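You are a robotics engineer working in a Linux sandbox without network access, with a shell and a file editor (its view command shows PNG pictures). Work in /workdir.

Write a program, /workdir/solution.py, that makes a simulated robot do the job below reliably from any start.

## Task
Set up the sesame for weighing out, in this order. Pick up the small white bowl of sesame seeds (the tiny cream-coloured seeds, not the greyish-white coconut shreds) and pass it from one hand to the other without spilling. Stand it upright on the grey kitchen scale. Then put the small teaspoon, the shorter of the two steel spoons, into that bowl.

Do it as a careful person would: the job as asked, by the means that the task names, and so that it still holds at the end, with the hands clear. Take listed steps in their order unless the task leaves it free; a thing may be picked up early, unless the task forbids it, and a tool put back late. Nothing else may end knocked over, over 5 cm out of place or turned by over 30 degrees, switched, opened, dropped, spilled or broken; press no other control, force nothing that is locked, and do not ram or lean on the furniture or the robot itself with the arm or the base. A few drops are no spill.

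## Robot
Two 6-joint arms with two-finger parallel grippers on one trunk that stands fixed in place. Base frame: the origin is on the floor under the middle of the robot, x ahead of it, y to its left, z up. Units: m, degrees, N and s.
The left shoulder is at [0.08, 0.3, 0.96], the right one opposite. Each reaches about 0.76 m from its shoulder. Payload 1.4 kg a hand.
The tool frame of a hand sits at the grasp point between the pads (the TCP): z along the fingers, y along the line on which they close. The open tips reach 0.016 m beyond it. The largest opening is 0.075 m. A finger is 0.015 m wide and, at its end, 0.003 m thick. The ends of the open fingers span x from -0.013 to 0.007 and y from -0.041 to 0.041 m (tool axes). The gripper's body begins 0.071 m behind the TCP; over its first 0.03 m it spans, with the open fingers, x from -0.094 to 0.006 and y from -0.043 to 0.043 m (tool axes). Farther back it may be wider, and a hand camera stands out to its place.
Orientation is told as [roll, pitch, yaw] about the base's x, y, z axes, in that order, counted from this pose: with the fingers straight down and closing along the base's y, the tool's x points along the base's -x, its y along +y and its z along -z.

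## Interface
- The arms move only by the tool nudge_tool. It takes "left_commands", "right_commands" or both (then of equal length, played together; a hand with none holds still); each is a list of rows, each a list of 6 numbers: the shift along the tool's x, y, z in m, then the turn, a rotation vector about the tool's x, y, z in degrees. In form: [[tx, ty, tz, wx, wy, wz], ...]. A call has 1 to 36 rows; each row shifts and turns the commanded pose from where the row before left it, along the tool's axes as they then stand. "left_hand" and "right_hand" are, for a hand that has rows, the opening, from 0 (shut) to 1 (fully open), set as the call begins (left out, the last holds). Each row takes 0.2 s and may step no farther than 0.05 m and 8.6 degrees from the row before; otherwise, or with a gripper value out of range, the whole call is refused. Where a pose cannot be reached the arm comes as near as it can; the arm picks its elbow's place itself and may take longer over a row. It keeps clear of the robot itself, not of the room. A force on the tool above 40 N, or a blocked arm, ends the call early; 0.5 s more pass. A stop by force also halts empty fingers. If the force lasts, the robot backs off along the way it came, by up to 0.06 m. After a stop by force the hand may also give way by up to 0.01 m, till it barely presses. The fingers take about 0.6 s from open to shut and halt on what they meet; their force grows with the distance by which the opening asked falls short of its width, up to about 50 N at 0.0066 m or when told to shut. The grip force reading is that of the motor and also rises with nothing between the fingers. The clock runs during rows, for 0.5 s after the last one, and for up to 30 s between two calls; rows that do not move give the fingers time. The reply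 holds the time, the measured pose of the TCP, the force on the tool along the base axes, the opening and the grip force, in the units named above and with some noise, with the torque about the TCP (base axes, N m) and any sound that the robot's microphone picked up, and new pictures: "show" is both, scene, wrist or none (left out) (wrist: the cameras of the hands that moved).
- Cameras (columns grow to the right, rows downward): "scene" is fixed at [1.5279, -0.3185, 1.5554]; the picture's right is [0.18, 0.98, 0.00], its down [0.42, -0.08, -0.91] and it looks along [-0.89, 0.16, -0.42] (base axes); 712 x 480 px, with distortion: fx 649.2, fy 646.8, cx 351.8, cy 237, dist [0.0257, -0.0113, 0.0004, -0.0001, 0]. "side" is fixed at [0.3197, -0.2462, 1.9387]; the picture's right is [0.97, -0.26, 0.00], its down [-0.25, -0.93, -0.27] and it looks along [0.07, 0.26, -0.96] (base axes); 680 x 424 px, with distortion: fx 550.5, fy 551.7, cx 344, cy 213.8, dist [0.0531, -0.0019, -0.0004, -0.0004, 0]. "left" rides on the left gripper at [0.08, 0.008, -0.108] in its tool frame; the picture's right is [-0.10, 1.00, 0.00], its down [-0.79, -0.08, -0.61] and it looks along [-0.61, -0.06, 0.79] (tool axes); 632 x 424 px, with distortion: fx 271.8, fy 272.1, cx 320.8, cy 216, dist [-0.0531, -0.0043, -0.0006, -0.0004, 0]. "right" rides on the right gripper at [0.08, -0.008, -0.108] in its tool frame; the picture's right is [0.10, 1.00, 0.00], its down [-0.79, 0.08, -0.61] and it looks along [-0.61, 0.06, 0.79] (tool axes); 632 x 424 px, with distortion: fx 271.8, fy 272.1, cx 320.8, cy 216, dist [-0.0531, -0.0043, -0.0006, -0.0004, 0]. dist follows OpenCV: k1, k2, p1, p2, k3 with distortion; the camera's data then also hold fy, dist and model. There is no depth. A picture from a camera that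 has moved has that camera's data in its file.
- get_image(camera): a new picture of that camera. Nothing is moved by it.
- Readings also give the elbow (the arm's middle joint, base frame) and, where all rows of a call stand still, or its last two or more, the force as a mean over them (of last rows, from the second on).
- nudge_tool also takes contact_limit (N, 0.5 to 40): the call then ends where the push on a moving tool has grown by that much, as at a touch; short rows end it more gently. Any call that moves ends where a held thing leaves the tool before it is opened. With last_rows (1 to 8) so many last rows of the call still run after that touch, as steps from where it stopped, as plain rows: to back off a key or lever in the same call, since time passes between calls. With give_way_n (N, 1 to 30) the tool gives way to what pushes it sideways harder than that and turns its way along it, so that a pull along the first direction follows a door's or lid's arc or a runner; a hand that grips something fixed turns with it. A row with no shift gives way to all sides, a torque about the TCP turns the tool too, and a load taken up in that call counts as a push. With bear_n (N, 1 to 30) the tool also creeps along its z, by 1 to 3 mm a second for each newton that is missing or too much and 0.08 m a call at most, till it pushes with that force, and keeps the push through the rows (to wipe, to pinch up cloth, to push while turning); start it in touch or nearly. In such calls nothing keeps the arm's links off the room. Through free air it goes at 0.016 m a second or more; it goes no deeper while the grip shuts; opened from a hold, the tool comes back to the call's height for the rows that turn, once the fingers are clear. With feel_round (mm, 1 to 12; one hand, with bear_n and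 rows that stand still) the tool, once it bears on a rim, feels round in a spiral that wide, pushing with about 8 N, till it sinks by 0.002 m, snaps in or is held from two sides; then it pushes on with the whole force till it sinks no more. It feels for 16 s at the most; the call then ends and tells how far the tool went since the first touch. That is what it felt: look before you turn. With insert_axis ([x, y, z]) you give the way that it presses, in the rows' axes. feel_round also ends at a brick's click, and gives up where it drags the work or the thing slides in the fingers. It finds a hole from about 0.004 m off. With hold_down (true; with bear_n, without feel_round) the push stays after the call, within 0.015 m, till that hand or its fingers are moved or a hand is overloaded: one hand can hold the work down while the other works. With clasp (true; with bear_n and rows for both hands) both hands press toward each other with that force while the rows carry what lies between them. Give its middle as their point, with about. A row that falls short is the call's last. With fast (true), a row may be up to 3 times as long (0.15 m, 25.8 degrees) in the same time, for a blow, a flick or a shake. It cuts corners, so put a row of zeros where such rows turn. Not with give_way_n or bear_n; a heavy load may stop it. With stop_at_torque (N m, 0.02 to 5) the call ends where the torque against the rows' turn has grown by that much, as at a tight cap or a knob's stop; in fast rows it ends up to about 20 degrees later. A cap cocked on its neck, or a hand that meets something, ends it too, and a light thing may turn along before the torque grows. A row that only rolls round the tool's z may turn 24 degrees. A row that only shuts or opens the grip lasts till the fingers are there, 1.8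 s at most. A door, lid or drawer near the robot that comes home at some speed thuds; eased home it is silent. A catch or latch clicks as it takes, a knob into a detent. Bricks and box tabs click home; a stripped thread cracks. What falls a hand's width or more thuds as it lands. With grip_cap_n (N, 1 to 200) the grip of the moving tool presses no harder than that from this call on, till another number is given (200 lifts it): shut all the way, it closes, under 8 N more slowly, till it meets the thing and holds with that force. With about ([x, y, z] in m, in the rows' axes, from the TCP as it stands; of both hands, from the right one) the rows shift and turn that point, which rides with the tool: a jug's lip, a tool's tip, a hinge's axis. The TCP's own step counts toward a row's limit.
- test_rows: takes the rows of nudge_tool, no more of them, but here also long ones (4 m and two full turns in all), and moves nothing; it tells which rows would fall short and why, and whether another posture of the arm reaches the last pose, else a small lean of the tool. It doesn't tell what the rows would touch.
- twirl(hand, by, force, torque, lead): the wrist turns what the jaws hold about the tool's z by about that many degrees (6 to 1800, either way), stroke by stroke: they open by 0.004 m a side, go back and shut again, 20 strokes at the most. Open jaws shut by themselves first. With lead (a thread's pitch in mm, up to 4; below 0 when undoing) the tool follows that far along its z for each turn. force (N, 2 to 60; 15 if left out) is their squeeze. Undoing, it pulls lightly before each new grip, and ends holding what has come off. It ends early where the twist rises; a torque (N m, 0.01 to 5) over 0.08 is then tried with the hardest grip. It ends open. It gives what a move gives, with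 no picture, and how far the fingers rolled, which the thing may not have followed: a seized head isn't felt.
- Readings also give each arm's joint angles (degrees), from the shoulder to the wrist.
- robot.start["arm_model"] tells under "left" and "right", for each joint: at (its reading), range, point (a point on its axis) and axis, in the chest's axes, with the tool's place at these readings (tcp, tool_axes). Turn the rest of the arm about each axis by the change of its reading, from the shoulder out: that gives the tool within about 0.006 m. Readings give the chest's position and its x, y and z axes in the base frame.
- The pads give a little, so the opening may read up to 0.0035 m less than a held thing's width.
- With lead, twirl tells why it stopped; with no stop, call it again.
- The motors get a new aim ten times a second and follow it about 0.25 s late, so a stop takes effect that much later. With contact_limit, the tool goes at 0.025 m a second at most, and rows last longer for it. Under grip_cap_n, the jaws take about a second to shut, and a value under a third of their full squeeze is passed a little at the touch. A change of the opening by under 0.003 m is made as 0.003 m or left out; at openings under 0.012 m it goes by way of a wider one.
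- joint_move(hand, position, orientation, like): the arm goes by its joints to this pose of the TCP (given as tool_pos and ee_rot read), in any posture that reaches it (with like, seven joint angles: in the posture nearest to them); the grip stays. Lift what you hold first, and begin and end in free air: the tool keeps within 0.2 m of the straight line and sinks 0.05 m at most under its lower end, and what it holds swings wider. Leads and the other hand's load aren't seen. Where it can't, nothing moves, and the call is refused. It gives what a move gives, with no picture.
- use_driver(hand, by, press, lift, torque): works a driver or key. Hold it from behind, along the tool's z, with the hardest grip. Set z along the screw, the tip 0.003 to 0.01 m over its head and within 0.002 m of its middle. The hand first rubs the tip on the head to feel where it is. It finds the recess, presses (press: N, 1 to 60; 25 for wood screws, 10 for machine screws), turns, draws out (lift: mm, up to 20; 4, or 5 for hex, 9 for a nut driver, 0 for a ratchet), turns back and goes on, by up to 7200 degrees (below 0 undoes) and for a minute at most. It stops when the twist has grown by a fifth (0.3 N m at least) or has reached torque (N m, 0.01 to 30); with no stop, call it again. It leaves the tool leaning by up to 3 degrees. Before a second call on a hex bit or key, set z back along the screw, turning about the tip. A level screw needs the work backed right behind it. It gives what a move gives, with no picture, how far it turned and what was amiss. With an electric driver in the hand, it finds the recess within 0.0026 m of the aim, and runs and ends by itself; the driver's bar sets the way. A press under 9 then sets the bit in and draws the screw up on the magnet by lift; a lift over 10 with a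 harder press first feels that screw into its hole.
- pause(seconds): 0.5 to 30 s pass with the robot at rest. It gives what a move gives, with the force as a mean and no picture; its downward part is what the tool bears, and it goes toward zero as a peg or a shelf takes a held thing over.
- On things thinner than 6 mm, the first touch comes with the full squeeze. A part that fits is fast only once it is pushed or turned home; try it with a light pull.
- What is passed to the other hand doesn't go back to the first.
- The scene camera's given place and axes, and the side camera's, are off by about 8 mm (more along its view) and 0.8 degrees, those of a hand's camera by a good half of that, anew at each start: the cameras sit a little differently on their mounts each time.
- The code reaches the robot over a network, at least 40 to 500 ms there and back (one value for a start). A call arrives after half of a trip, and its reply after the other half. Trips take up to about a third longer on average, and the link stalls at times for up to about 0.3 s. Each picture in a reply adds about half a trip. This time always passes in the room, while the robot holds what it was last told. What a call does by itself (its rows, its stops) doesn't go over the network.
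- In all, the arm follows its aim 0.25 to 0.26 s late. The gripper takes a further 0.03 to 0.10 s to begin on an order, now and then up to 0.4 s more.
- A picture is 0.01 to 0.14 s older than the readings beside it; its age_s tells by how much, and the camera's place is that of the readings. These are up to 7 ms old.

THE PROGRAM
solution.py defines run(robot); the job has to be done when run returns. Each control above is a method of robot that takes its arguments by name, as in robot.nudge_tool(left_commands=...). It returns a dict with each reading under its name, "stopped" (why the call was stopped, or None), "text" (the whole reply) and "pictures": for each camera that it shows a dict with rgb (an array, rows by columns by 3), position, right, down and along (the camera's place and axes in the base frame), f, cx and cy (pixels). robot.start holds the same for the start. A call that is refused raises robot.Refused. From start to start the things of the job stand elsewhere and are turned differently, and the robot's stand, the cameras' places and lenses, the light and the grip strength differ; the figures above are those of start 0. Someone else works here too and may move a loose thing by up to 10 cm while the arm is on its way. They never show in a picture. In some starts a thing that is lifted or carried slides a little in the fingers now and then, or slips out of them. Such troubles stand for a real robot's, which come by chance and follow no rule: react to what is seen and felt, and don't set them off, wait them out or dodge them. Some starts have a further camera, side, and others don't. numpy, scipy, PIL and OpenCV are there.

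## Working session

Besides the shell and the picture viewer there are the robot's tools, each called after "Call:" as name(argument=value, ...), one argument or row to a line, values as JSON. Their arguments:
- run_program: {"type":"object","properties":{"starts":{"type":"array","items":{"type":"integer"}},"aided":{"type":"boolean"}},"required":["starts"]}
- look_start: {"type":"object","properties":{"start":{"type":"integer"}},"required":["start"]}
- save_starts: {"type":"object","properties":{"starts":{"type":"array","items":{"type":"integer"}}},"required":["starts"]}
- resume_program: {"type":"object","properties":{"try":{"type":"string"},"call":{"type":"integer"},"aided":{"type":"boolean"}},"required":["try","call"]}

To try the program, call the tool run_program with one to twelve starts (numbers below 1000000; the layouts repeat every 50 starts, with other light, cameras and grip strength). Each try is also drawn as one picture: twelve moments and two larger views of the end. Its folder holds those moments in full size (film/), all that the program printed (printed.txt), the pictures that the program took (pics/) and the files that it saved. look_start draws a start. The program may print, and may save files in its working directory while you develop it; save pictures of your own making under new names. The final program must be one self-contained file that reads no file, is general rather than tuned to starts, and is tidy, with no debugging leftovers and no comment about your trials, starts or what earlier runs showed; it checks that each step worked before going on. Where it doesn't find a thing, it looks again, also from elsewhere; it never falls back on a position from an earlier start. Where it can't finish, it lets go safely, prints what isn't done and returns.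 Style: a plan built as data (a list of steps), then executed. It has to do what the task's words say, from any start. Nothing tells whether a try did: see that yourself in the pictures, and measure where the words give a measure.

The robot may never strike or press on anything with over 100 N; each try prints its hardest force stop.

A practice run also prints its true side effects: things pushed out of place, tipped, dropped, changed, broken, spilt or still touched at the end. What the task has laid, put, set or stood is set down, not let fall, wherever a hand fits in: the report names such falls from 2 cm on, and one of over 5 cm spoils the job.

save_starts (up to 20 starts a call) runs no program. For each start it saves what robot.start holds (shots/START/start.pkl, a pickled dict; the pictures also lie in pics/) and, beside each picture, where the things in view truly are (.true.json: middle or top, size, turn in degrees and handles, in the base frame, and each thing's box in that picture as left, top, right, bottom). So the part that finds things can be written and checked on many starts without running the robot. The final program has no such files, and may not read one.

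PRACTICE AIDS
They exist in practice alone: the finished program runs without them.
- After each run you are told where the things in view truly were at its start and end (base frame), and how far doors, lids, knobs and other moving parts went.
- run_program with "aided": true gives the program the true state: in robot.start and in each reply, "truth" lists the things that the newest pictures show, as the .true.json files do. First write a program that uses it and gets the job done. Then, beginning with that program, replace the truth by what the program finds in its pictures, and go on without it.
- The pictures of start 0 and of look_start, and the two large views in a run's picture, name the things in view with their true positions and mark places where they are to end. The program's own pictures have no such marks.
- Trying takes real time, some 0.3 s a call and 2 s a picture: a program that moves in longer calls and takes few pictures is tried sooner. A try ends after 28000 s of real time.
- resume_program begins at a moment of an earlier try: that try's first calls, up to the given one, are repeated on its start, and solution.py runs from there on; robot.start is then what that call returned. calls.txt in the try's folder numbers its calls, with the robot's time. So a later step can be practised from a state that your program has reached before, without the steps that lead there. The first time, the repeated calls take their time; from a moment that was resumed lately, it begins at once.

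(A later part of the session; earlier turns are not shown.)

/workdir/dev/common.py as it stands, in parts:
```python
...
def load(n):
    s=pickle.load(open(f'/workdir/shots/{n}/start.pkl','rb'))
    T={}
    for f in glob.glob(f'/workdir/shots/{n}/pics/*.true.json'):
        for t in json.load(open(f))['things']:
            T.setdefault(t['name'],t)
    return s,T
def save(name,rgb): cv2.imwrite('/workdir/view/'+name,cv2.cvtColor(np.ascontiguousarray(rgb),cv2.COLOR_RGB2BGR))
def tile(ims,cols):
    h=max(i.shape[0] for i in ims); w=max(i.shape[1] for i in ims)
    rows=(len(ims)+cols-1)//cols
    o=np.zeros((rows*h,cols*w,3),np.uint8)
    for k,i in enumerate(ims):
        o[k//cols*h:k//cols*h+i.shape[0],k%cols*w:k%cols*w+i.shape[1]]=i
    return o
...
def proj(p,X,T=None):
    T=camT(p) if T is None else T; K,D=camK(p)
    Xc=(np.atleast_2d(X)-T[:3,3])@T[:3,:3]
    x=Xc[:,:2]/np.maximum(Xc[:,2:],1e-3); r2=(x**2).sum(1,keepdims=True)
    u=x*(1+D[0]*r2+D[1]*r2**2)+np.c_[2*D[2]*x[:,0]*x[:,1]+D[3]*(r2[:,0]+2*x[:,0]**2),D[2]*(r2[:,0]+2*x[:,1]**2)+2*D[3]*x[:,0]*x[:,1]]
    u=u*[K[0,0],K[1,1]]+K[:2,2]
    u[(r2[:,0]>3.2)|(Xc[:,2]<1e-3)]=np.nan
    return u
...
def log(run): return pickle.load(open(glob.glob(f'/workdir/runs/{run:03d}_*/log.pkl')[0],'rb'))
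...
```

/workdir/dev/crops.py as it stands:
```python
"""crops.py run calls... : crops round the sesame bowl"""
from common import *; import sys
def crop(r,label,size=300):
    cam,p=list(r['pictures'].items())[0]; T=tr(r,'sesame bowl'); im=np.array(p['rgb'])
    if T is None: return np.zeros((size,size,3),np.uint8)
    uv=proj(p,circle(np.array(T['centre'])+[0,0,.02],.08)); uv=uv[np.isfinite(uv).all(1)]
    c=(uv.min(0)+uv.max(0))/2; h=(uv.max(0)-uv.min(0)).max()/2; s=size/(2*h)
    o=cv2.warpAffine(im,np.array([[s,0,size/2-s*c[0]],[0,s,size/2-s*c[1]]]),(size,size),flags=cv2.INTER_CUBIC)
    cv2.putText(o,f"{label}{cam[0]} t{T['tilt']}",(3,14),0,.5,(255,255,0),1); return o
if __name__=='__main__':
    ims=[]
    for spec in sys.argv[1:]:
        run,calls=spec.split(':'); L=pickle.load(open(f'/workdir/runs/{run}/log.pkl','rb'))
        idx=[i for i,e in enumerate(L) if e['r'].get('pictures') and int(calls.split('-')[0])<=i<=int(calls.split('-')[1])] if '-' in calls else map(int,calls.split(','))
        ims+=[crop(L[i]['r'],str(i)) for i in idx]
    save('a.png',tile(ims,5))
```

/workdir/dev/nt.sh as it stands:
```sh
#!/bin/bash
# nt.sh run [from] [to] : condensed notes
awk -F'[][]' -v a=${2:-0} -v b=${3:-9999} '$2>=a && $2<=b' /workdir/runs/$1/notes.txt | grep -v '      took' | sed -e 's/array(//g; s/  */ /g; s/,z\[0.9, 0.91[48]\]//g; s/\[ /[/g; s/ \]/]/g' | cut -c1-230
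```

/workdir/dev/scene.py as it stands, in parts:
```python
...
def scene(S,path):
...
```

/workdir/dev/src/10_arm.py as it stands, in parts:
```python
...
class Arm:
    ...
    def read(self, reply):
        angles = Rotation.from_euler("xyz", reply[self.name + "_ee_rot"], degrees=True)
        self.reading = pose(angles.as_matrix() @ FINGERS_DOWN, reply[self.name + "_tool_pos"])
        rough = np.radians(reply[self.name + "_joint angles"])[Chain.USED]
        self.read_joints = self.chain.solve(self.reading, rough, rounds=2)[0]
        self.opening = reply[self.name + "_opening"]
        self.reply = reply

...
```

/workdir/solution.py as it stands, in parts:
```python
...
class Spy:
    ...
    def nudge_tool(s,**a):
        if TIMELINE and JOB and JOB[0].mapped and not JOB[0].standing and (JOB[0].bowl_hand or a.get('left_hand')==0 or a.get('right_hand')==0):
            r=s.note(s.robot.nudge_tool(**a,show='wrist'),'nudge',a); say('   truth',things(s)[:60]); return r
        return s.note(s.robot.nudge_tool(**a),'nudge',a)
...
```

View /workdir/view/a.png

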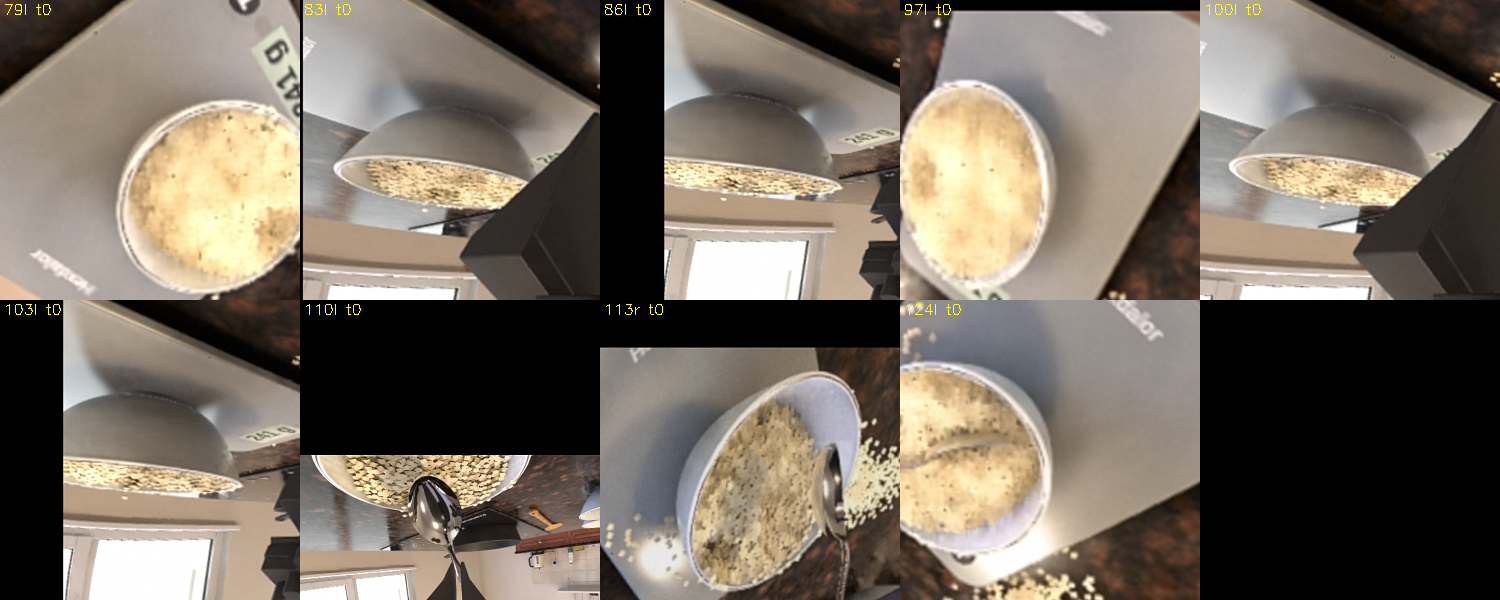

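```bash
cd /workdir/dev; ./nt.sh 019_start75 37 79 | sed -e 's/scale=.*//' | cut -c1-170; python crops.py 019_start75:39-79
```

```text
[38] note scale ([0.424, -0.141, 0.918]), 90)
[38] note bowl ([0.6775, 0.069 , 0.9485]), 0)
[38] note spoon ([0.451 , 0.0197, 0.9]), 157)
[38] ===== pick up the bowl t 87.5
[39] travel l p=[0.6096 0.0537 0.985] q=[24 48 45 47 77 -54] F=[-7.2, 4.5, -1.9] o=0.0284
[41] look left True drift [-0.3 3.4 -1.3] [0.2 0.1 0.2] bowl=[0.687, 0.064, 0.925],y-90.0,t0,z[0.9, 0.949] 
[41] see_bowl True 0.93 [0.6782 0.0682 0.9485] tilt [0. 0.]
[42] glide l p=[0.6281 0.0569 0.9365] q=[23 53 46 41 76 -55] F=[-6.0, 1.8, -1.6] o=0.0284 err=[2. -0.3 0.2] [-0.1 -0.2 0.2]
[43] settle l p=[0.6304 0.0559 0.9363] q=[23 53 46 41 76 -55] F=[-12.8, 5.2, -3.2] o=0.0284 err=[-0.4 0.7 0.4] [0.1 0.2 0.1]
[44] grip 0.0 l p=[0.6317 0.0567 0.9374] q=[23 53 45 41 76 -55] F=[-4.3, 1.3, 0.4] o=0.0044
[45] glide l p=[0.6125 0.0533 0.9658] q=[24 50 44 46 77 -54] F=[8.0, -3.6, -0.9] o=0.0044 err=[-0.5 -1.6 11.] [-0.3 -0.9 -0.1]
[46] settle l p=[0.6102 0.0523 0.9756] q=[24 49 43 47 77 -54] F=[0.1, 0.5, -3.7] o=0.0044 err=[1.8 -0.6 1.1] [-0.2 -0.5 -0.2]
[47] ===== pass the bowl to the other hand t 131.1
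[48] glide l p=[0.4357 0.082 0.9737] q=[22 15 95 47 54 -93] F=[5.8, -2.6, -1.8] o=0.0036 err=[-0.1 -0.1 3.] [-0.5 -0.2 -0.1]
[49] settle l p=[0.4339 0.0827 0.9748] q=[22 14 95 48 54 -93] F=[4.4, -2.3, -1.4] o=0.0036 err=[1.6 -0.8 1.9] [-0.4 -0.4 -0.1]
[50] travel r p=[0.4949 -0.0103 1.0221] q=[27 35 56 53 76 24] F=[-3.6, -1.1, -1.7] o=0.028
[52] look right True drift [1.6 -3. -0.6] [-0.3 0. -0.2] bowl=[0.494, 0.053, 0.952],y-138.0,t6,z[0.92, 0.984] 
[53] see_bowl True 0.97 [0.4843 0.0547 0.9757] tilt [-2.5 -5.6]
[54] glide l p=[0.4279 0.089 0.9847] q=[19 13 96 49 48 -93] F=[1.8, -1.4, -3.5] o=0.0036 err=[1.5 -1.1 2.3] [-0.3 -0.4 0.1]
[54] settle l p=[0.4279 0.089 0.9847] q=[19 13 96 49 48 -93] F=[1.8, -1.4, -3.5] o=0.0036 err=[1.5 -1.1 2.3] [-0.3 -0.4 0.1]
[56] look right True drift [1.5 -2.9 -0.5] [-0.3 0.1 -0.1] bowl=[0.487, 0.058, 0.962],y-138.0,t1,z[0.936, 0.987] 
[57] see_bowl True 0.96 [0.479 0.0618 0.9857] tilt [0. -0.5]
[58] glide r p=[0.4897 0.0122 0.9717] q=[30 35 68 40 76 26] F=[5.3, 1.9, 1.5] o=0.0284 err=[-0.4 1.2 1.9] [-0. -0.3 0.3]
[59] settle r p=[0.4892 0.0133 0.9731] q=[30 35 68 41 77 26] F=[-3.0, -2.6, -2.5] o=0.028 err=[0.1 0.1 0.4] [0.3 -0.1 0.3]
[60] grip 0.0 r p=[0.4894 0.0137 0.9736] q=[30 35 68 40 76 25] F=[-1.1, -1.2, 0.6] o=0.004
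[63] grip 0.028 l p=[0.4268 0.0893 0.9858] q=[19 13 96 49 47 -93] F=[2.6, -1.2, 0.5] o=0.0276
[64] glide l p=[0.4194 0.0924 1.0308] q=[19 11 88 59 47 -93] F=[0.1, -1.0, -2.3] o=0.0276 err=[-0.6 -0. 0.2] [0.1 0.1 -0.]
[65] ===== stand the bowl on the scale t 176.2
[66] travel l p=[0.3689 0.3826 1.1131] q=[-15 0 75 76 90 0] F=[-0.1, -0.3, -2.3] o=0.0276
[67] glide r p=[0.4377 -0.1894 0.9747] q=[5 11 99 42 62 2] F=[4.4, 1.4, -1.4] o=0.0036 err=[-1.9 0.2 2.] [0.2 0. -0.]
[67] settle r p=[0.4377 -0.1894 0.9747] q=[5 11 99 42 62 2] F=[4.4, 1.4, -1.4] o=0.0036 err=[-1.9 0.2 2.] [0.2 0. -0.]
[68] travel l p=[0.4274 -0.0493 1.1806] q=[51 27 39 64 101 -59] F=[1.0, 1.9, -0.5] o=0.0744
[70] look left True drift [-0.8 1.7 -3.3] [0.4 -0.1 -0.1] bowl=[0.433, -0.138, 0.961],y-143.0,t2,z[0.934, 0.988] 
[71] see_bowl True 0.99 [0.4256 -0.1372 0.9845] tilt [-0.7 -1.2]
[71] note scale ([0.421, -0.141, 0.918]), 90)
[72] glide r p=[0.4348 -0.1933 0.9643] q=[5 12 100 42 63 0] F=[-2.1, 0.6, -1.9] o=0.0036 err=[1.5 0.3 1.3] [0.1 0. -0.1]
[72] settle r p=[0.4348 -0.1933 0.9643] q=[5 12 100 42 63 0] F=[-2.1, 0.6, -1.9] o=0.0036 err=[1.5 0.3 1.3] [0.1 0. -0.1]
[73] glide r p=[0.4357 -0.193 0.9572] q=[5 12 101 41 63 0] F=[0.2, -0.6, 0.3] o=0.0036 err=[0.6 -0. -0.7] [0. -0.1 -0.2]
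[74] glide r p=[0.4355 -0.1932 0.9562] q=[5 12 101 41 63 0] F=[0.0, 0.2, 1.5] o=0.0036 err=[0.8 0.2 0.3] [-0. -0.3 0.3]
[74] note bowl ([0.424 , -0.141 , 0.9665]), -38)
[76] grip 0.028 r p=[0.4354 -0.1933 0.956] q=[5 12 101 40 63 0] F=[0.2, -0.3, 1.5] o=0.0276
[77] glide r p=[0.4386 -0.2018 0.9975] q=[4 12 92 51 62 -1] F=[-1.2, 0.8, -2.2] o=0.0276 err=[-0.3 0. 3.6] [0.2 -0. 0.]
[79] look left True drift [-0.9 1.6 -3.5] [0.5 -0. -0.1] bowl=[0.431, -0.144, 0.943],y-142.0,t0,z[0.918, 0.967] 
[79] see_bowl True 1.0 [0.4239 -0.1419 0.9665] tilt [0. 0.]
[79] ===== pick up the teaspoon t 219.0
```

View /workdir/view/a.png

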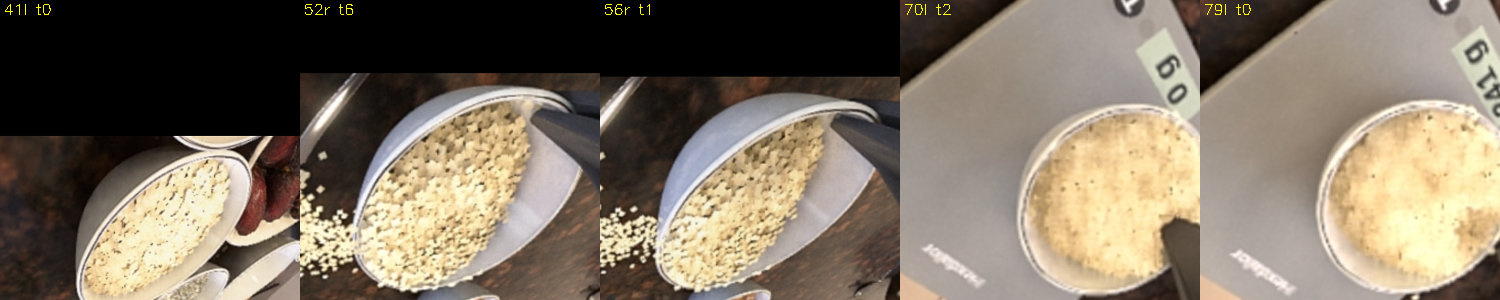

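```bash
cd /workdir/dev; ls ../runs/019_start75/film; sed -n 44,53p ../runs/019_start75/calls.txt; python - <<'EOF'
from common import *
L=pickle.load(open('/workdir/runs/019_start75/log.pkl','rb'))
ims=[np.array(list(L[i]['r']['pictures'].values())[0]['rgb']) for i in(52,70)]
fs=sorted(glob.glob('/workdir/runs/019_start75/film/*'))
for f in fs[5:7]:
    im=cv2.cvtColor(cv2.imread(f),cv2.COLOR_BGR2RGB); print(f,im.shape); h,w=im.shape[:2]
    ims.append(cv2.resize(im[h//4:h//4+h//2,w//4:w//4+w//2],(632,424),interpolation=cv2.INTER_CUBIC))
save('a.png',tile(ims,2))
for i in range(44,52): print(i,L[i]['tag'],len(L[i]['args'].get('left_commands',[])),L[i]['r'].get('time_s'),L[i]['r'].get('left_opening'),L[i]['r'].get('left_gripper_force'),L[i]['r'].get('left_moment'))
EOF
```

```text
00_0s.png
01_20s.png
02_43s.png
03_63s.png
04_88s.png
05_128s.png
06_146s.png
07_175s.png
08_210s.png
09_252s.png
10_297s.png
11_349s.png
44 124.2 s nudge_tool
45 128.0 s nudge_tool
46 129.7 s nudge_tool
47 131.1 s pause
48 138.4 s nudge_tool
49 139.9 s nudge_tool
50 144.8 s nudge_tool
51 146.2 s pause
52 146.6 s get_image
53 148.5 s pause
/workdir/runs/019_start75/film/05_128s.png (400, 640, 3)
/workdir/runs/019_start75/film/06_146s.png (400, 640, 3)
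44 nudge 7 124.2 0.0044 52.1 [0.01, -0.05, 0.07]
45 nudge 14 128.0 0.0044 52.0 [-0.03, 0.09, -0.04]
46 nudge 4 129.7 0.0044 52.0 [-0.05, 0.04, -0.03]
47 pause 0 131.1 0.0044 52.1 [-0.05, 0.03, -0.08]
48 nudge 27 138.4 0.0036 51.7 [0.08, -0.02, 0.03]
49 nudge 3 139.9 0.0036 52.7 [0.13, 0.07, 0.05]
50 nudge 0 144.8 0.0036 52.2 [0.11, 0.1, 0.06]
51 pause 0 146.2 0.0036 52.1 [0.1, 0.1, 0.05]
```

View /workdir/view/a.png

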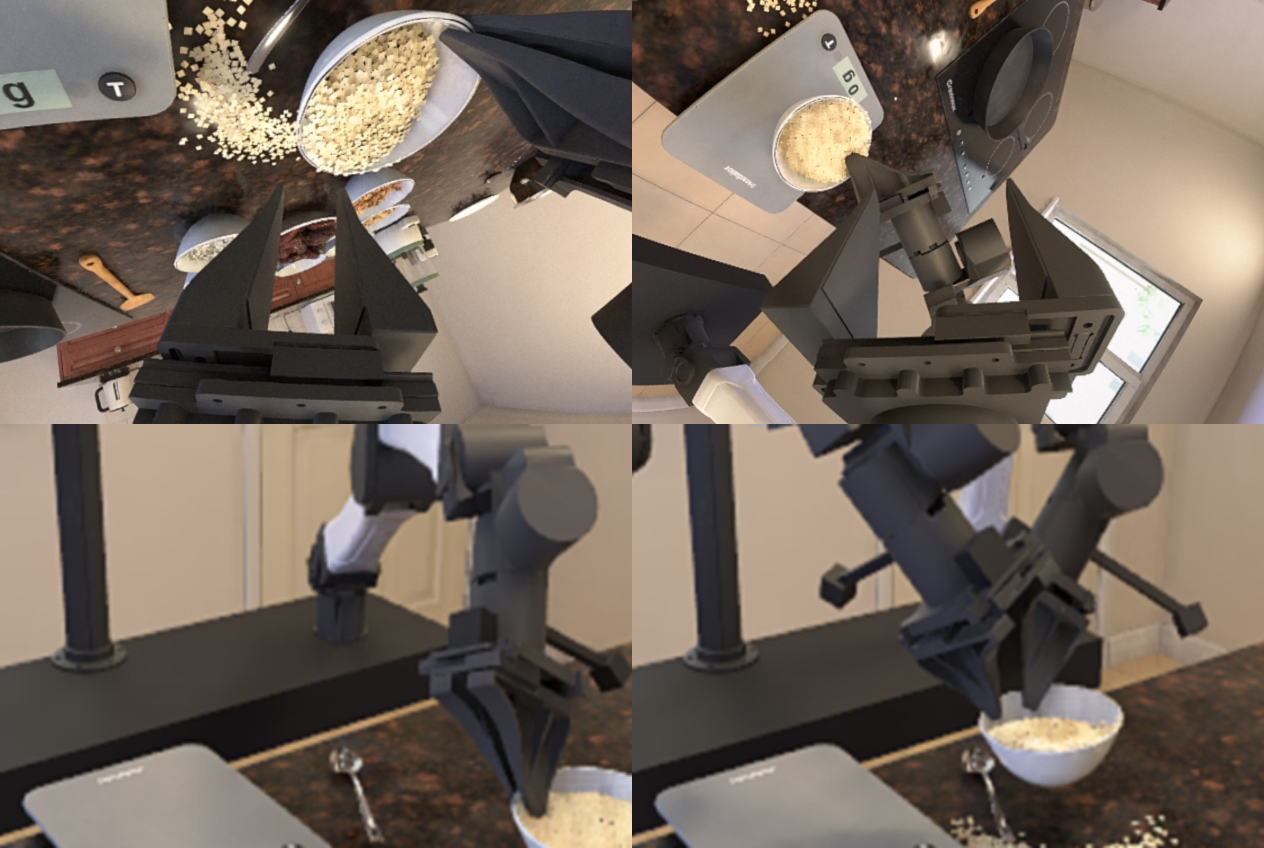

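```bash
cd /workdir/dev; cat > t39.py <<'EOF'
import pickle,glob,sys,re
for p in sorted(sum([glob.glob(f'/workdir/runs/{a}_*') for a in sys.argv[1:]],[])):
    notes=open(p+'/notes.txt').read().splitlines(); L=pickle.load(open(p+'/log.pkl','rb')); on=False; out=[]
    for n in notes:
        c=int(n[1:n.index(']')])
        if '=====' in n: on='teaspoon' not in n
        if on and ' grip 0.0 ' in n:
            h='left' if ' grip 0.0 l' in n else 'right'; seq=[]
            for e in L[c:c+40]:
                if e['tag']!='image':
                    if e['args'].get(h+'_hand',0)>0: break
                    o=round(e['r'][h+'_opening']*1e4)
                    if not seq or [x for x in seq if isinstance(x,int)][-1]!=o: seq.append(o)
                else:
                    seq+=[f"t{t.get('tilt')}z{round(t['centre'][2]*1e3)}" for t in e['r'].get('truth') or [] if t['name']=='sesame bowl']
            out.append(h[0]+':'+','.join(map(str,seq)))
    print(p.split('/')[-1],' '.join(out))
EOF
python t39.py 015 016 019
```

```text
015_start4 l:41,t4z962,t0z963 r:41,t2z966
015_start5 l:55,t3z966,t3z966 r:42,40,42,40,t1z967,42,40,42,40
015_start6 l:48,46,45,43,t1z967,45 r:43,42,40,37,t2z965
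015_start9 l:51,t2z967 r:42,t0z962
016_start11 l:52,53,52,t4z963,t1z964,49 r:56,55,t4z968
016_start12 l:45,t2z963 r:45,t1z964,42,45
016_start13 l:40,42,40,35,34,t2z956 r:44,t1z967
016_start14 l:45,47,45,t1z962 r:47,t2z965,t2z965,t0z963,t0z963,t0z962
016_start15 l:56,t2z965 r:42,40,t2z965
016_start16 l:48,t4z965,t0z966 r:44,41,44,41,t1z969,44,41,t1z959,44,41
016_start17 l:57,t3z968 r:50,45,43,45,43,45,43,t3z965,45,43
016_start7 r:51,t1z962 l:47,t1z961
019_start68 l:50,48,t3z964 r:45,43,45,43,t0z965,45,43
019_start69 l:53,t4z964,55,53,t0z963 r:44,t1z965
019_start70 l:52,t2z962 r:44,t1z965,t0z965
019_start71 r:44,t2z959 l:44,t1z963
019_start72 l:53,t4z962,t0z964 r:45,t1z968
019_start73 l:51,t3z959,t3z959 r:42,t1z961
019_start74 l:53,t4z964,t1z965,t1z965,50 r:59,56,t4z967
019_start75 l:44,36,t6z952,t1z962 r:40,36,t2z961
019_start76 l:41,43,41,t3z963 r:43,t2z964
019_start77 l:55,47,t1z961,t1z961,39 r:43,t2z965,39,43
019_start78 l:62,t5z963,t0z966 r:46,44,46,44,46,44,t1z970,46,44
019_start79 l:43,46,43,t2z962 r:41,38,41,38,t1z966,41,38
```

```bash
cd /workdir/dev; cat > e5.py <<'EOF'
"""write a replay program: calls a..b of a logged try, with variations"""
import pickle,sys
run,a,b,body=sys.argv[1],int(sys.argv[2]),int(sys.argv[3]),sys.argv[4]
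L=pickle.load(open(f'/workdir/runs/{run}/log.pkl','rb'))
C={i:(L[i]['tag'],L[i]['args']) for i in range(a,b+1) if L[i]['tag']!='image'}
open('/workdir/solution.py','w').write(f'''import numpy as np, faulthandler, sys
from scipy.spatial.transform import Rotation
faulthandler.dump_traceback_later(900,exit=True,file=sys.__stderr__)
C={C!r}
def run(robot):
    def do(tag,**a):
        r=robot.nudge_tool(**a,show='scene')
        t=[(x['centre'],x.get('yaw'),x.get('tilt')) for x in (r.get('truth') or []) if x['name']=='sesame bowl']
        print(tag,r['time_s'],r['left_opening'],r['left_tool_pos'],r['stopped'],t); return r
'''+''.join('    '+l+'\n' for l in body.split('\n')))
EOF
python e5.py 019_start75 42 49 "rows=C[48][1]['left_commands']
for k in range(0,27,3): do(k,left_commands=rows[k:k+3])"; tail -8 ../solution.py | cut -c1-200; python - <<'EOF'
import pickle,numpy as np
np.set_printoptions(precision=1,suppress=True,linewidth=200)
L=pickle.load(open('/workdir/runs/019_start75/log.pkl','rb')); R=np.array(L[48]['args']['left_commands'])
print(np.linalg.norm(R[:,:3],axis=1)*1e3); print(np.linalg.norm(R[:,3:],axis=1))
EOF
```

```text
C={42: ('nudge', {'left_commands': [[0.00055006604258373, 0.0001962023014252523, 0.0012031127218565807, -0.04520831491423737, -0.05671843864763235, 0.011577352282109975], [0.0016162758303007174, 0.000
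def run(robot):
    def do(tag,**a):
        r=robot.nudge_tool(**a,show='scene')
        t=[(x['centre'],x.get('yaw'),x.get('tilt')) for x in (r.get('truth') or []) if x['name']=='sesame bowl']
        print(tag,r['time_s'],r['left_opening'],r['left_tool_pos'],r['stopped'],t); return r
    rows=C[48][1]['left_commands']
    for k in range(0,27,3): do(k,left_commands=rows[k:k+3])
[ 0.6  1.7  2.9  4.   3.6  4.5  5.8  7.2  8.7 10.3 11.1 11.4 11.7 12.4 11.7 11.2 10.8 10.1  9.4  8.4  7.4  6.2  4.9  3.6  2.2  0.7  0. ]
[0.1 0.4 0.6 0.9 0.8 1.  1.3 1.7 2.  2.4 2.5 2.6 2.7 2.7 2.6 2.5 2.4 2.3 2.1 1.9 1.6 1.4 1.1 0.8 0.5 0.2 0. ]
```

Call:
resume_program(
  try="019_start75",
  call=47,
  aided=true,
)

```text
start 75: the program ran to its end; ended at 146 s after 9 calls; force stops 0; side effects: spilled 11 ml or g; sesame bowl is still touched; something was spilt; picture: runs/020_start75/film.png
truly, at the start (base frame, m): sesame bowl middle [0.687, 0.064, 0.925], turned -90.0 degrees; kitchen scale middle [0.43, -0.143, 0.909], turned 89.0 degrees; teaspoon middle [0.458, 0.018, 0.907], turned 156.0 degrees; kitchen scale tare button middle [0.517, -0.089, 0.919], slid to -0.0 (shut 0.0, open 0.002); walnut piece middle [0.654, 0.186, 0.93], turned -79.0 degrees; right island unit drawer middle [0.602, -0.5, 0.779], slid to 0.0 (shut 0.0, open 0.475); walnut piece middle [0.674, 0.204, 0.929], turned -87.0 degrees; walnut half middle [0.664, 0.169, 0.93], turned -99.0 degrees; walnut piece middle [0.682, 0.219, 0.932], turned -64.0 degrees; walnut half middle [0.677, 0.183, 0.933], turned -91.0 degrees; walnut piece middle [0.672, 0.149, 0.927], turned -66.0 degrees; walnut piece middle [0.692, 0.216, 0.925], turned -88.0 degrees; walnut piece middle [0.693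, 0.206, 0.927], turned -65.0 degrees; hob minus key middle [0.684, -0.45, 0.906], slid to -0.0 (shut 0.0, open 0.002); walnut bowl middle [0.694, 0.179, 0.925], turned -90.0 degrees; walnut half middle [0.687, 0.16, 0.932], turned -99.0 degrees
truly, at the end (base frame, m): sesame bowl middle [0.493, 0.052, 0.951], turned -139.0 degrees; kitchen scale middle [0.43, -0.143, 0.909], turned 89.0 degrees; teaspoon middle [0.458, 0.018, 0.907], turned 156.0 degrees; kitchen scale tare button middle [0.517, -0.089, 0.919], slid to -0.0 (shut 0.0, open 0.002); walnut piece middle [0.654, 0.186, 0.93], turned -79.0 degrees; walnut half middle [0.664, 0.169, 0.93], turned -99.0 degrees; walnut piece middle [0.672, 0.149, 0.927], turned -66.0 degrees; walnut piece middle [0.682, 0.144, 0.926], turned -89.0 degrees; walnut half middle [0.687, 0.16, 0.932], turned -99.0 degrees; walnut half middle [0.677, 0.183, 0.933], turned -91.0 degrees; walnut piece middle [0.692, 0.144, 0.929], turned -79.0 degrees; walnut piece middle [0.674, 0.204, 0.929], turned -87.0 degrees; walnut piece middle [0.705, 0.14, 0.935], turned -109.0 degrees; walnut bowl middle [0.694, 0.179, 0.925], turned -90.0 degrees; walnut piece middle [0.707, 0.15, 0.935], turned -76.0 degrees; walnut piece middle [0.699, 0.182, 0.929], turned -97.0 degrees
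truly, parts that move: kitchen scale tare button slides from 0 (shut) to 2 (open) mm: -0 at the start, -0 to -0 on the way, -0 at the end; right island unit drawer slides from 0 (shut) to 475 (open) mm: 0 at the start, 0 to 0 on the way, 0 at the end; hob minus key slides from 0 (shut) to 2 (open) mm: -0 at the start, -0 to -0 on the way, -0 at the end; hob plus key slides from 0 (shut) to 2 (open) mm: -0 at the start, -0 to -0 on the way, -0 at the end; hob one zone key slides from 0 (shut) to 2 (open) mm: -0 at the start, -0 to -0 on the way, -0 at the end
0 132.5 0.0044 [0.6173, 0.0373, 0.9885] None [([0.665, 0.06, 0.958], -95.0, 4)]
3 134.2 0.0044 [0.6044, 0.0411, 0.9843] None [([0.652, 0.06, 0.954], -98.0, 5)]
6 135.9 0.0044 [0.583, 0.0427, 0.9839] None [([0.631, 0.056, 0.954], -103.0, 4)]
9 137.6 0.0044 [0.5502, 0.0491, 0.9847] None [([0.599, 0.056, 0.955], -111.0, 4)]
12 139.2 0.0044 [0.5174, 0.0558, 0.9837] None [([0.565, 0.056, 0.956], -118.0, 4)]
15 140.9 0.0044 [0.4867, 0.0612, 0.9841] None [([0.534, 0.056, 0.958], -125.0, 3)]
18 142.6 0.004 [0.4626, 0.0652, 0.9845] None [([0.512, 0.051, 0.952], -135.0, 3)]
21 144.3 0.0036 [0.4496, 0.0679, 0.9836] None [([0.497, 0.051, 0.951], -139.0, 3)]
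24 146.0 0.0036 [0.4458, 0.0689, 0.984] None [([0.493, 0.052, 0.951], -139.0, 3)]
```

```bash
cd /workdir/dev; cat > sc.py <<'EOF'
from common import *; import sys
ims=[]
for f in sorted(glob.glob(f'/workdir/runs/{sys.argv[1]}/pics/*scene.png')):
    p=json.load(open(f[:-4]+'.json')); im=cv2.cvtColor(cv2.imread(f),cv2.COLOR_BGR2RGB)
    if 'f' not in p: p['f']=p['fx']
    c=proj(p,np.array([[.58,.03,.94]]))[0].astype(int); o=cv2.resize(im[c[1]-60:c[1]+60,c[0]-75:c[0]+75],None,fx=2,fy=2,interpolation=cv2.INTER_CUBIC)
    cv2.putText(o,os.path.basename(f)[:3],(3,14),0,.5,(255,255,0),1); ims.append(o)
save('a.png',tile(ims,5))
EOF
ls ../runs/020_start75/pics | head -4; python sc.py 020_start75
```

```text
064_scene.json
064_scene.png
065_scene.json
065_scene.png
```

View /workdir/view/a.png

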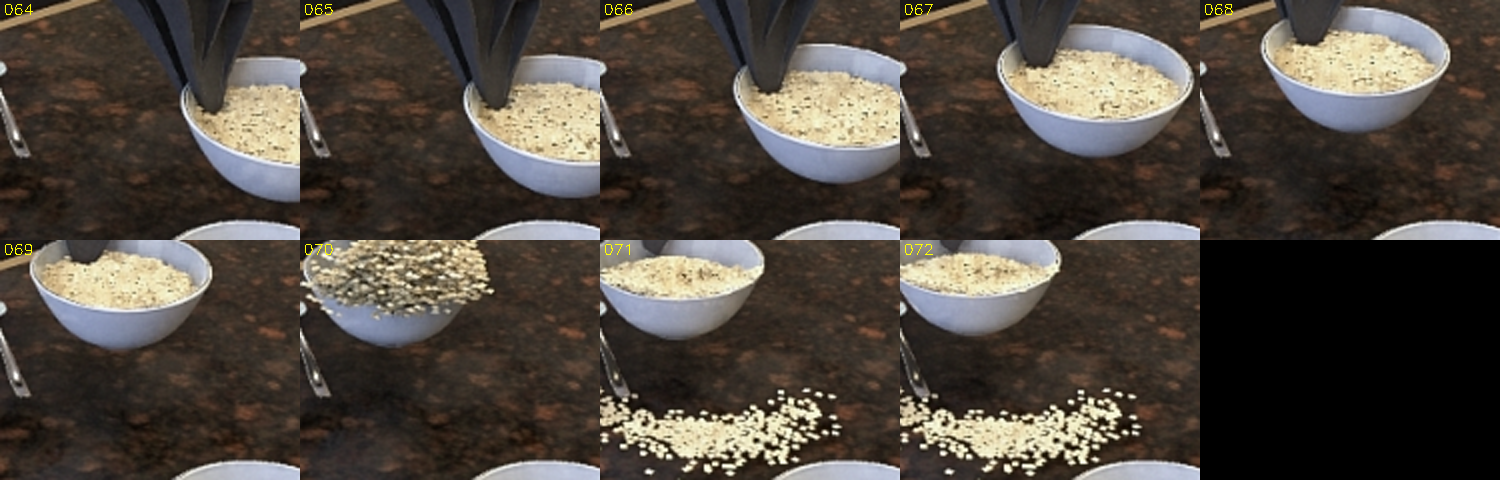

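```bash
cd /workdir/dev; python e5.py 019_start75 42 49 "rows=C[48][1]['left_commands']
do('cap',left_commands=[[0]*6]*3,left_hand=0.0,grip_cap_n=25)
do(0,left_commands=rows[:15])
do(15,left_commands=rows[15:])
do('rest',left_commands=[[0]*6]*3)"
```

```text
(no output)
```

Call:
resume_program(
  try="019_start75",
  call=47,
  aided=true,
)

```text
start 75: the program ran to its end; ended at 141 s after 4 calls; force stops 0; side effects: none; picture: runs/021_start75/film.png
truly, at the start (base frame, m): sesame bowl middle [0.687, 0.064, 0.925], turned -90.0 degrees; kitchen scale middle [0.43, -0.143, 0.909], turned 89.0 degrees; teaspoon middle [0.458, 0.018, 0.907], turned 156.0 degrees; kitchen scale tare button middle [0.517, -0.089, 0.919], slid to -0.0 (shut 0.0, open 0.002); walnut piece middle [0.654, 0.186, 0.93], turned -79.0 degrees; right island unit drawer middle [0.602, -0.5, 0.779], slid to 0.0 (shut 0.0, open 0.475); walnut piece middle [0.674, 0.204, 0.929], turned -87.0 degrees; walnut half middle [0.664, 0.169, 0.93], turned -99.0 degrees; walnut piece middle [0.682, 0.219, 0.932], turned -64.0 degrees; walnut half middle [0.677, 0.183, 0.933], turned -91.0 degrees; walnut piece middle [0.672, 0.149, 0.927], turned -66.0 degrees; walnut piece middle [0.692, 0.216, 0.925], turned -88.0 degrees; walnut piece middle [0.693, 0.206, 0.927], turned -65.0 degrees; hob minus key middle [0.684, -0.45, 0.906], slid to -0.0 (shut 0.0, open 0.002); walnut bowl middle [0.694, 0.179, 0.925], turned -90.0 degrees; walnut half middle [0.687, 0.16, 0.932], turned -99.0 degrees
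truly, at the end (base frame, m): sesame bowl middle [0.502, 0.051, 0.925], turned -134.0 degrees; kitchen scale middle [0.43, -0.143, 0.909], turned 89.0 degrees; teaspoon middle [0.458, 0.018, 0.907], turned 156.0 degrees; kitchen scale tare button middle [0.517, -0.089, 0.919], slid to -0.0 (shut 0.0, open 0.002); walnut half middle [0.664, 0.169, 0.93], turned -99.0 degrees; walnut piece middle [0.654, 0.186, 0.93], turned -79.0 degrees; walnut piece middle [0.672, 0.149, 0.927], turned -66.0 degrees; walnut piece middle [0.682, 0.144, 0.926], turned -89.0 degrees; walnut half middle [0.687, 0.16, 0.932], turned -99.0 degrees; walnut half middle [0.677, 0.183, 0.933], turned -91.0 degrees; walnut piece middle [0.692, 0.144, 0.929], turned -79.0 degrees; walnut piece middle [0.674, 0.204, 0.929], turned -87.0 degrees; walnut piece middle [0.705, 0.14, 0.935], turned -109.0 degrees; walnut piece middle [0.707, 0.15, 0.935], turned -76.0 degrees; walnut bowl middle [0.694, 0.179, 0.925], turned -90.0 degrees; walnut piece middle [0.699, 0.182, 0.929], turned -97.0 degrees
truly, parts that move: kitchen scale tare button slides from 0 (shut) to 2 (open) mm: -0 at the start, -0 to -0 on the way, -0 at the end; right island unit drawer slides from 0 (shut) to 475 (open) mm: 0 at the start, 0 to 0 on the way, 0 at the end; hob minus key slides from 0 (shut) to 2 (open) mm: -0 at the start, -0 to -0 on the way, -0 at the end
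cap 132.5 0.0048 [0.6201, 0.0367, 0.9997] None [([0.668, 0.06, 0.97], -95.0, 3)]
0 136.6 0.0044 [0.5169, 0.0545, 0.9833] None [([0.566, 0.051, 0.954], -120.0, 1)]
15 139.2 0.0 [0.4586, 0.062, 1.0006] stopped in row 9 (left hand): the held thing left the tool; the commanded pose is now the measured one [([0.502, 0.051, 0.925], -134.0, 0)]
rest 140.9 0.0 [0.4586, 0.0621, 1.0002] None [([0.502, 0.051, 0.925], -134.0, 0)]
```

```bash
cd /workdir/dev; sed -i "s/print(tag,r\['time_s'\],r\['left_opening'\],/print(tag,r['time_s'],r['left_opening'],r['left_gripper_force'],/" e5.py; python e5.py 019_start75 42 49 "rows=C[48][1]['left_commands']
do('cap',left_commands=[[0]*6]*3,left_hand=0.0,grip_cap_n=42)
do(0,left_commands=rows[:15])
do(15,left_commands=rows[15:])
back=[[-x for x in r] for r in rows[::-1]]
for k in range(2):
    do('back',left_commands=back[:20]); do('forth',left_commands=rows[7:])"
```

```text
(no output)
```

Call:
resume_program(
  try="019_start75",
  call=47,
  aided=true,
)

```text
start 75: the program ran to its end; ended at 160 s after 7 calls; force stops 0; side effects: none; picture: runs/022_start75/film.png
truly, at the start (base frame, m): sesame bowl middle [0.687, 0.064, 0.925], turned -90.0 degrees; kitchen scale middle [0.43, -0.143, 0.909], turned 89.0 degrees; teaspoon middle [0.458, 0.018, 0.907], turned 156.0 degrees; kitchen scale tare button middle [0.517, -0.089, 0.919], slid to -0.0 (shut 0.0, open 0.002); walnut piece middle [0.654, 0.186, 0.93], turned -79.0 degrees; right island unit drawer middle [0.602, -0.5, 0.779], slid to 0.0 (shut 0.0, open 0.475); walnut piece middle [0.674, 0.204, 0.929], turned -87.0 degrees; walnut half middle [0.664, 0.169, 0.93], turned -99.0 degrees; walnut piece middle [0.682, 0.219, 0.932], turned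 -64.0 degrees; walnut half middle [0.677, 0.183, 0.933], turned -91.0 degrees; walnut piece middle [0.672, 0.149, 0.927], turned -66.0 degrees; walnut piece middle [0.692, 0.216, 0.925], turned -88.0 degrees; walnut piece middle [0.693, 0.206, 0.927], turned -65.0 degrees; hob minus key middle [0.684, -0.45, 0.906], slid to -0.0 (shut 0.0, open 0.002); walnut bowl middle [0.694, 0.179, 0.925], turned -90.0 degrees; walnut half middle [0.687, 0.16, 0.932], turned -99.0 degrees
truly, at the end (base frame, m): sesame bowl middle [0.521, 0.037, 0.925], turned -137.0 degrees; kitchen scale middle [0.43, -0.143, 0.909], turned 89.0 degrees; teaspoon middle [0.458, 0.018, 0.907], turned 156.0 degrees; kitchen scale tare button middle [0.517, -0.089, 0.919], slid to -0.0 (shut 0.0, open 0.002); walnut half middle [0.664, 0.169, 0.93], turned -99.0 degrees; walnut piece middle [0.672, 0.149, 0.927], turned -66.0 degrees; walnut piece middle [0.654, 0.186, 0.93], turned -79.0 degrees; walnut piece middle [0.682, 0.144, 0.926], turned -89.0 degrees; walnut half middle [0.687, 0.16, 0.932], turned -99.0 degrees; walnut piece middle [0.692, 0.144, 0.929], turned -79.0 degrees; walnut half middle [0.677, 0.183, 0.933], turned -91.0 degrees; walnut piece middle [0.705, 0.14, 0.935], turned -109.0 degrees; walnut piece middle [0.674, 0.204, 0.929], turned -87.0 degrees; walnut piece middle [0.707, 0.15, 0.935], turned -76.0 degrees; walnut bowl middle [0.694, 0.179, 0.925], turned -90.0 degrees; walnut piece middle [0.699, 0.182, 0.929], turned -97.0 degrees
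truly, parts that move: kitchen scale tare button slides from 0 (shut) to 2 (open) mm: -0 at the start, -0 to -0 on the way, -0 at the end; right island unit drawer slides from 0 (shut) to 475 (open) mm: 0 at the start, 0 to 0 on the way, 0 at the end; hob minus key slides from 0 (shut) to 2 (open) mm: -0 at the start, -0 to -0 on the way, -0 at the end
cap 132.5 0.0044 52.6 [0.6202, 0.0367, 0.9906] None [([0.668, 0.06, 0.96], -95.0, 4)]
0 136.6 0.0044 51.3 [0.5174, 0.0546, 0.9838] None [([0.566, 0.055, 0.956], -118.0, 4)]
15 139.7 0.0 0.1 [0.4575, 0.0632, 1.001] stopped in row 9 (left hand): the held thing left the tool; the commanded pose is now the measured one [([0.521, 0.037, 0.925], -137.0, 0)]
back 144.8 0.0 0.1 [0.6147, 0.0384, 1.0181] None [([0.521, 0.037, 0.925], -137.0, 0)]
forth 149.9 0.0 0.0 [0.4586, 0.0573, 0.997] None [([0.521, 0.037, 0.925], -137.0, 0)]
back 155.0 0.0 0.0 [0.6134, 0.0326, 1.0183] None [([0.521, 0.037, 0.925], -137.0, 0)]
forth 160.1 0.0 0.1 [0.457, 0.0503, 0.997] None [([0.521, 0.037, 0.925], -137.0, 0)]
```

```bash
cd /workdir/dev; cat rex.py
```

```text
"""rex.py run first last cam : write a solution.py that repeats the logged calls first..last, with a picture after each"""
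from common import *; import sys
L=pickle.load(open(f'/workdir/runs/{sys.argv[1]}/log.pkl','rb'))
calls=[(i,L[i]['tag'],L[i]['args']) for i in range(int(sys.argv[2]),int(sys.argv[3])+1)]
for i,t,a in calls:
    r=L[i]['r']
    if t=='nudge':
        h='left' if 'left_commands' in a else 'right'; rows=np.array(a[h+'_commands'])
        print(i,r['time_s'],len(rows),np.abs(rows[:,:3]).max().round(4),np.abs(rows[:,3:]).max().round(2),r[h+'_tool_pos'],r[h+'_ee_rot'],r[h+'_opening'],r[h+'_gripper_force'],r[h+'_moment'])
open('/workdir/solution.py','w').write(f'''CALLS={calls!r}
def run(robot):
    for i,t,a in CALLS:
        if t!='nudge': continue
        robot.nudge_tool(**a)
        r=robot.get_image(camera={sys.argv[4]!r})
        print(i,[(x['centre'],x['yaw'],x['tilt']) for x in r.get('truth',[]) if x['name']=='sesame bowl'])
''')
```

```bash
cd /workdir/dev; python e5.py 019_start75 42 49 "rows=C[48][1]['left_commands']
do('cap',left_commands=[[0]*6]*3,left_hand=0.0,grip_cap_n=200)
do(0,left_commands=rows[:15])
do(15,left_commands=rows[15:])
back=[[-x for x in r] for r in rows[::-1]]
for k in range(2):
    do('back',left_commands=back[:20]); do('forth',left_commands=rows[7:])"
```

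```text
(no output)
```

Call:
resume_program(
  try="019_start75",
  call=47,
  aided=true,
)

```text
start 75: the program ran to its end; ended at 161 s after 7 calls; force stops 0; side effects: spilled 12 ml or g; sesame bowl is still touched; something was spilt; picture: runs/023_start75/film.png
truly, at the start (base frame, m): sesame bowl middle [0.687, 0.064, 0.925], turned -90.0 degrees; kitchen scale middle [0.43, -0.143, 0.909], turned 89.0 degrees; teaspoon middle [0.458, 0.018, 0.907], turned 156.0 degrees; kitchen scale tare button middle [0.517, -0.089, 0.919], slid to -0.0 (shut 0.0, open 0.002); walnut piece middle [0.654, 0.186, 0.93], turned -79.0 degrees; right island unit drawer middle [0.602, -0.5, 0.779], slid to 0.0 (shut 0.0, open 0.475); walnut piece middle [0.674, 0.204, 0.929], turned -87.0 degrees; walnut half middle [0.664, 0.169, 0.93], turned -99.0 degrees; walnut piece middle [0.682, 0.219, 0.932], turned -64.0 degrees; walnut half middle [0.677, 0.183, 0.933], turned -91.0 degrees; walnut piece middle [0.672, 0.149, 0.927], turned -66.0 degrees; walnut piece middle [0.692, 0.216, 0.925], turned -88.0 degrees; walnut piece middle [0.693, 0.206, 0.927], turned -65.0 degrees; hob minus key middle [0.684, -0.45, 0.906], slid to -0.0 (shut 0.0, open 0.002); walnut bowl middle [0.694, 0.179, 0.925], turned -90.0 degrees; walnut half middle [0.687, 0.16, 0.932], turned -99.0 degrees
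truly, at the end (base frame, m): sesame bowl middle [0.489, 0.041, 0.949], turned -139.0 degrees; kitchen scale middle [0.43, -0.143, 0.909], turned 89.0 degrees; teaspoon middle [0.458, 0.018, 0.907], turned 156.0 degrees; kitchen scale tare button middle [0.517, -0.089, 0.919], slid to -0.0 (shut 0.0, open 0.002); walnut piece middle [0.654, 0.186, 0.93], turned -79.0 degrees; walnut half middle [0.664, 0.169, 0.93], turned -99.0 degrees; walnut piece middle [0.672, 0.149, 0.927], turned -66.0 degrees; walnut piece middle [0.682, 0.144, 0.926], turned -89.0 degrees; walnut half middle [0.687, 0.16, 0.932], turned -99.0 degrees; walnut half middle [0.677, 0.183, 0.933], turned -91.0 degrees; walnut piece middle [0.692, 0.144, 0.929], turned -79.0 degrees; walnut piece middle [0.674, 0.204, 0.929], turned -87.0 degrees; walnut piece middle [0.705, 0.14, 0.935], turned -109.0 degrees; walnut piece middle [0.707, 0.15, 0.935], turned -76.0 degrees; walnut bowl middle [0.694, 0.179, 0.925], turned -90.0 degrees; walnut piece middle [0.699, 0.182, 0.929], turned -97.0 degrees
truly, parts that move: kitchen scale tare button slides from 0 (shut) to 2 (open) mm: -0 at the start, -0 to -0 on the way, -0 at the end; right island unit drawer slides from 0 (shut) to 475 (open) mm: 0 at the start, 0 to 0 on the way, 0 at the end; hob minus key slides from 0 (shut) to 2 (open) mm: -0 at the start, -0 to -0 on the way, -0 at the end
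cap 132.5 0.0044 52.6 [0.6202, 0.0367, 0.9906] None [([0.668, 0.06, 0.96], -95.0, 4)]
0 136.6 0.0044 51.3 [0.5174, 0.0546, 0.9838] None [([0.566, 0.055, 0.956], -118.0, 4)]
15 140.1 0.0036 52.5 [0.445, 0.0692, 0.9825] None [([0.492, 0.052, 0.95], -139.0, 3)]
back 145.2 0.0036 51.7 [0.5988, 0.0372, 0.999] None [([0.653, 0.054, 0.963], -104.0, 3)]
forth 150.3 0.0036 52.2 [0.4452, 0.0632, 0.9836] None [([0.492, 0.046, 0.951], -139.0, 3)]
back 155.3 0.0036 51.8 [0.5968, 0.0317, 0.9998] None [([0.652, 0.049, 0.964], -104.0, 3)]
forth 160.4 0.0036 51.8 [0.4419, 0.0571, 0.9823] None [([0.489, 0.041, 0.949], -139.0, 3)]
```

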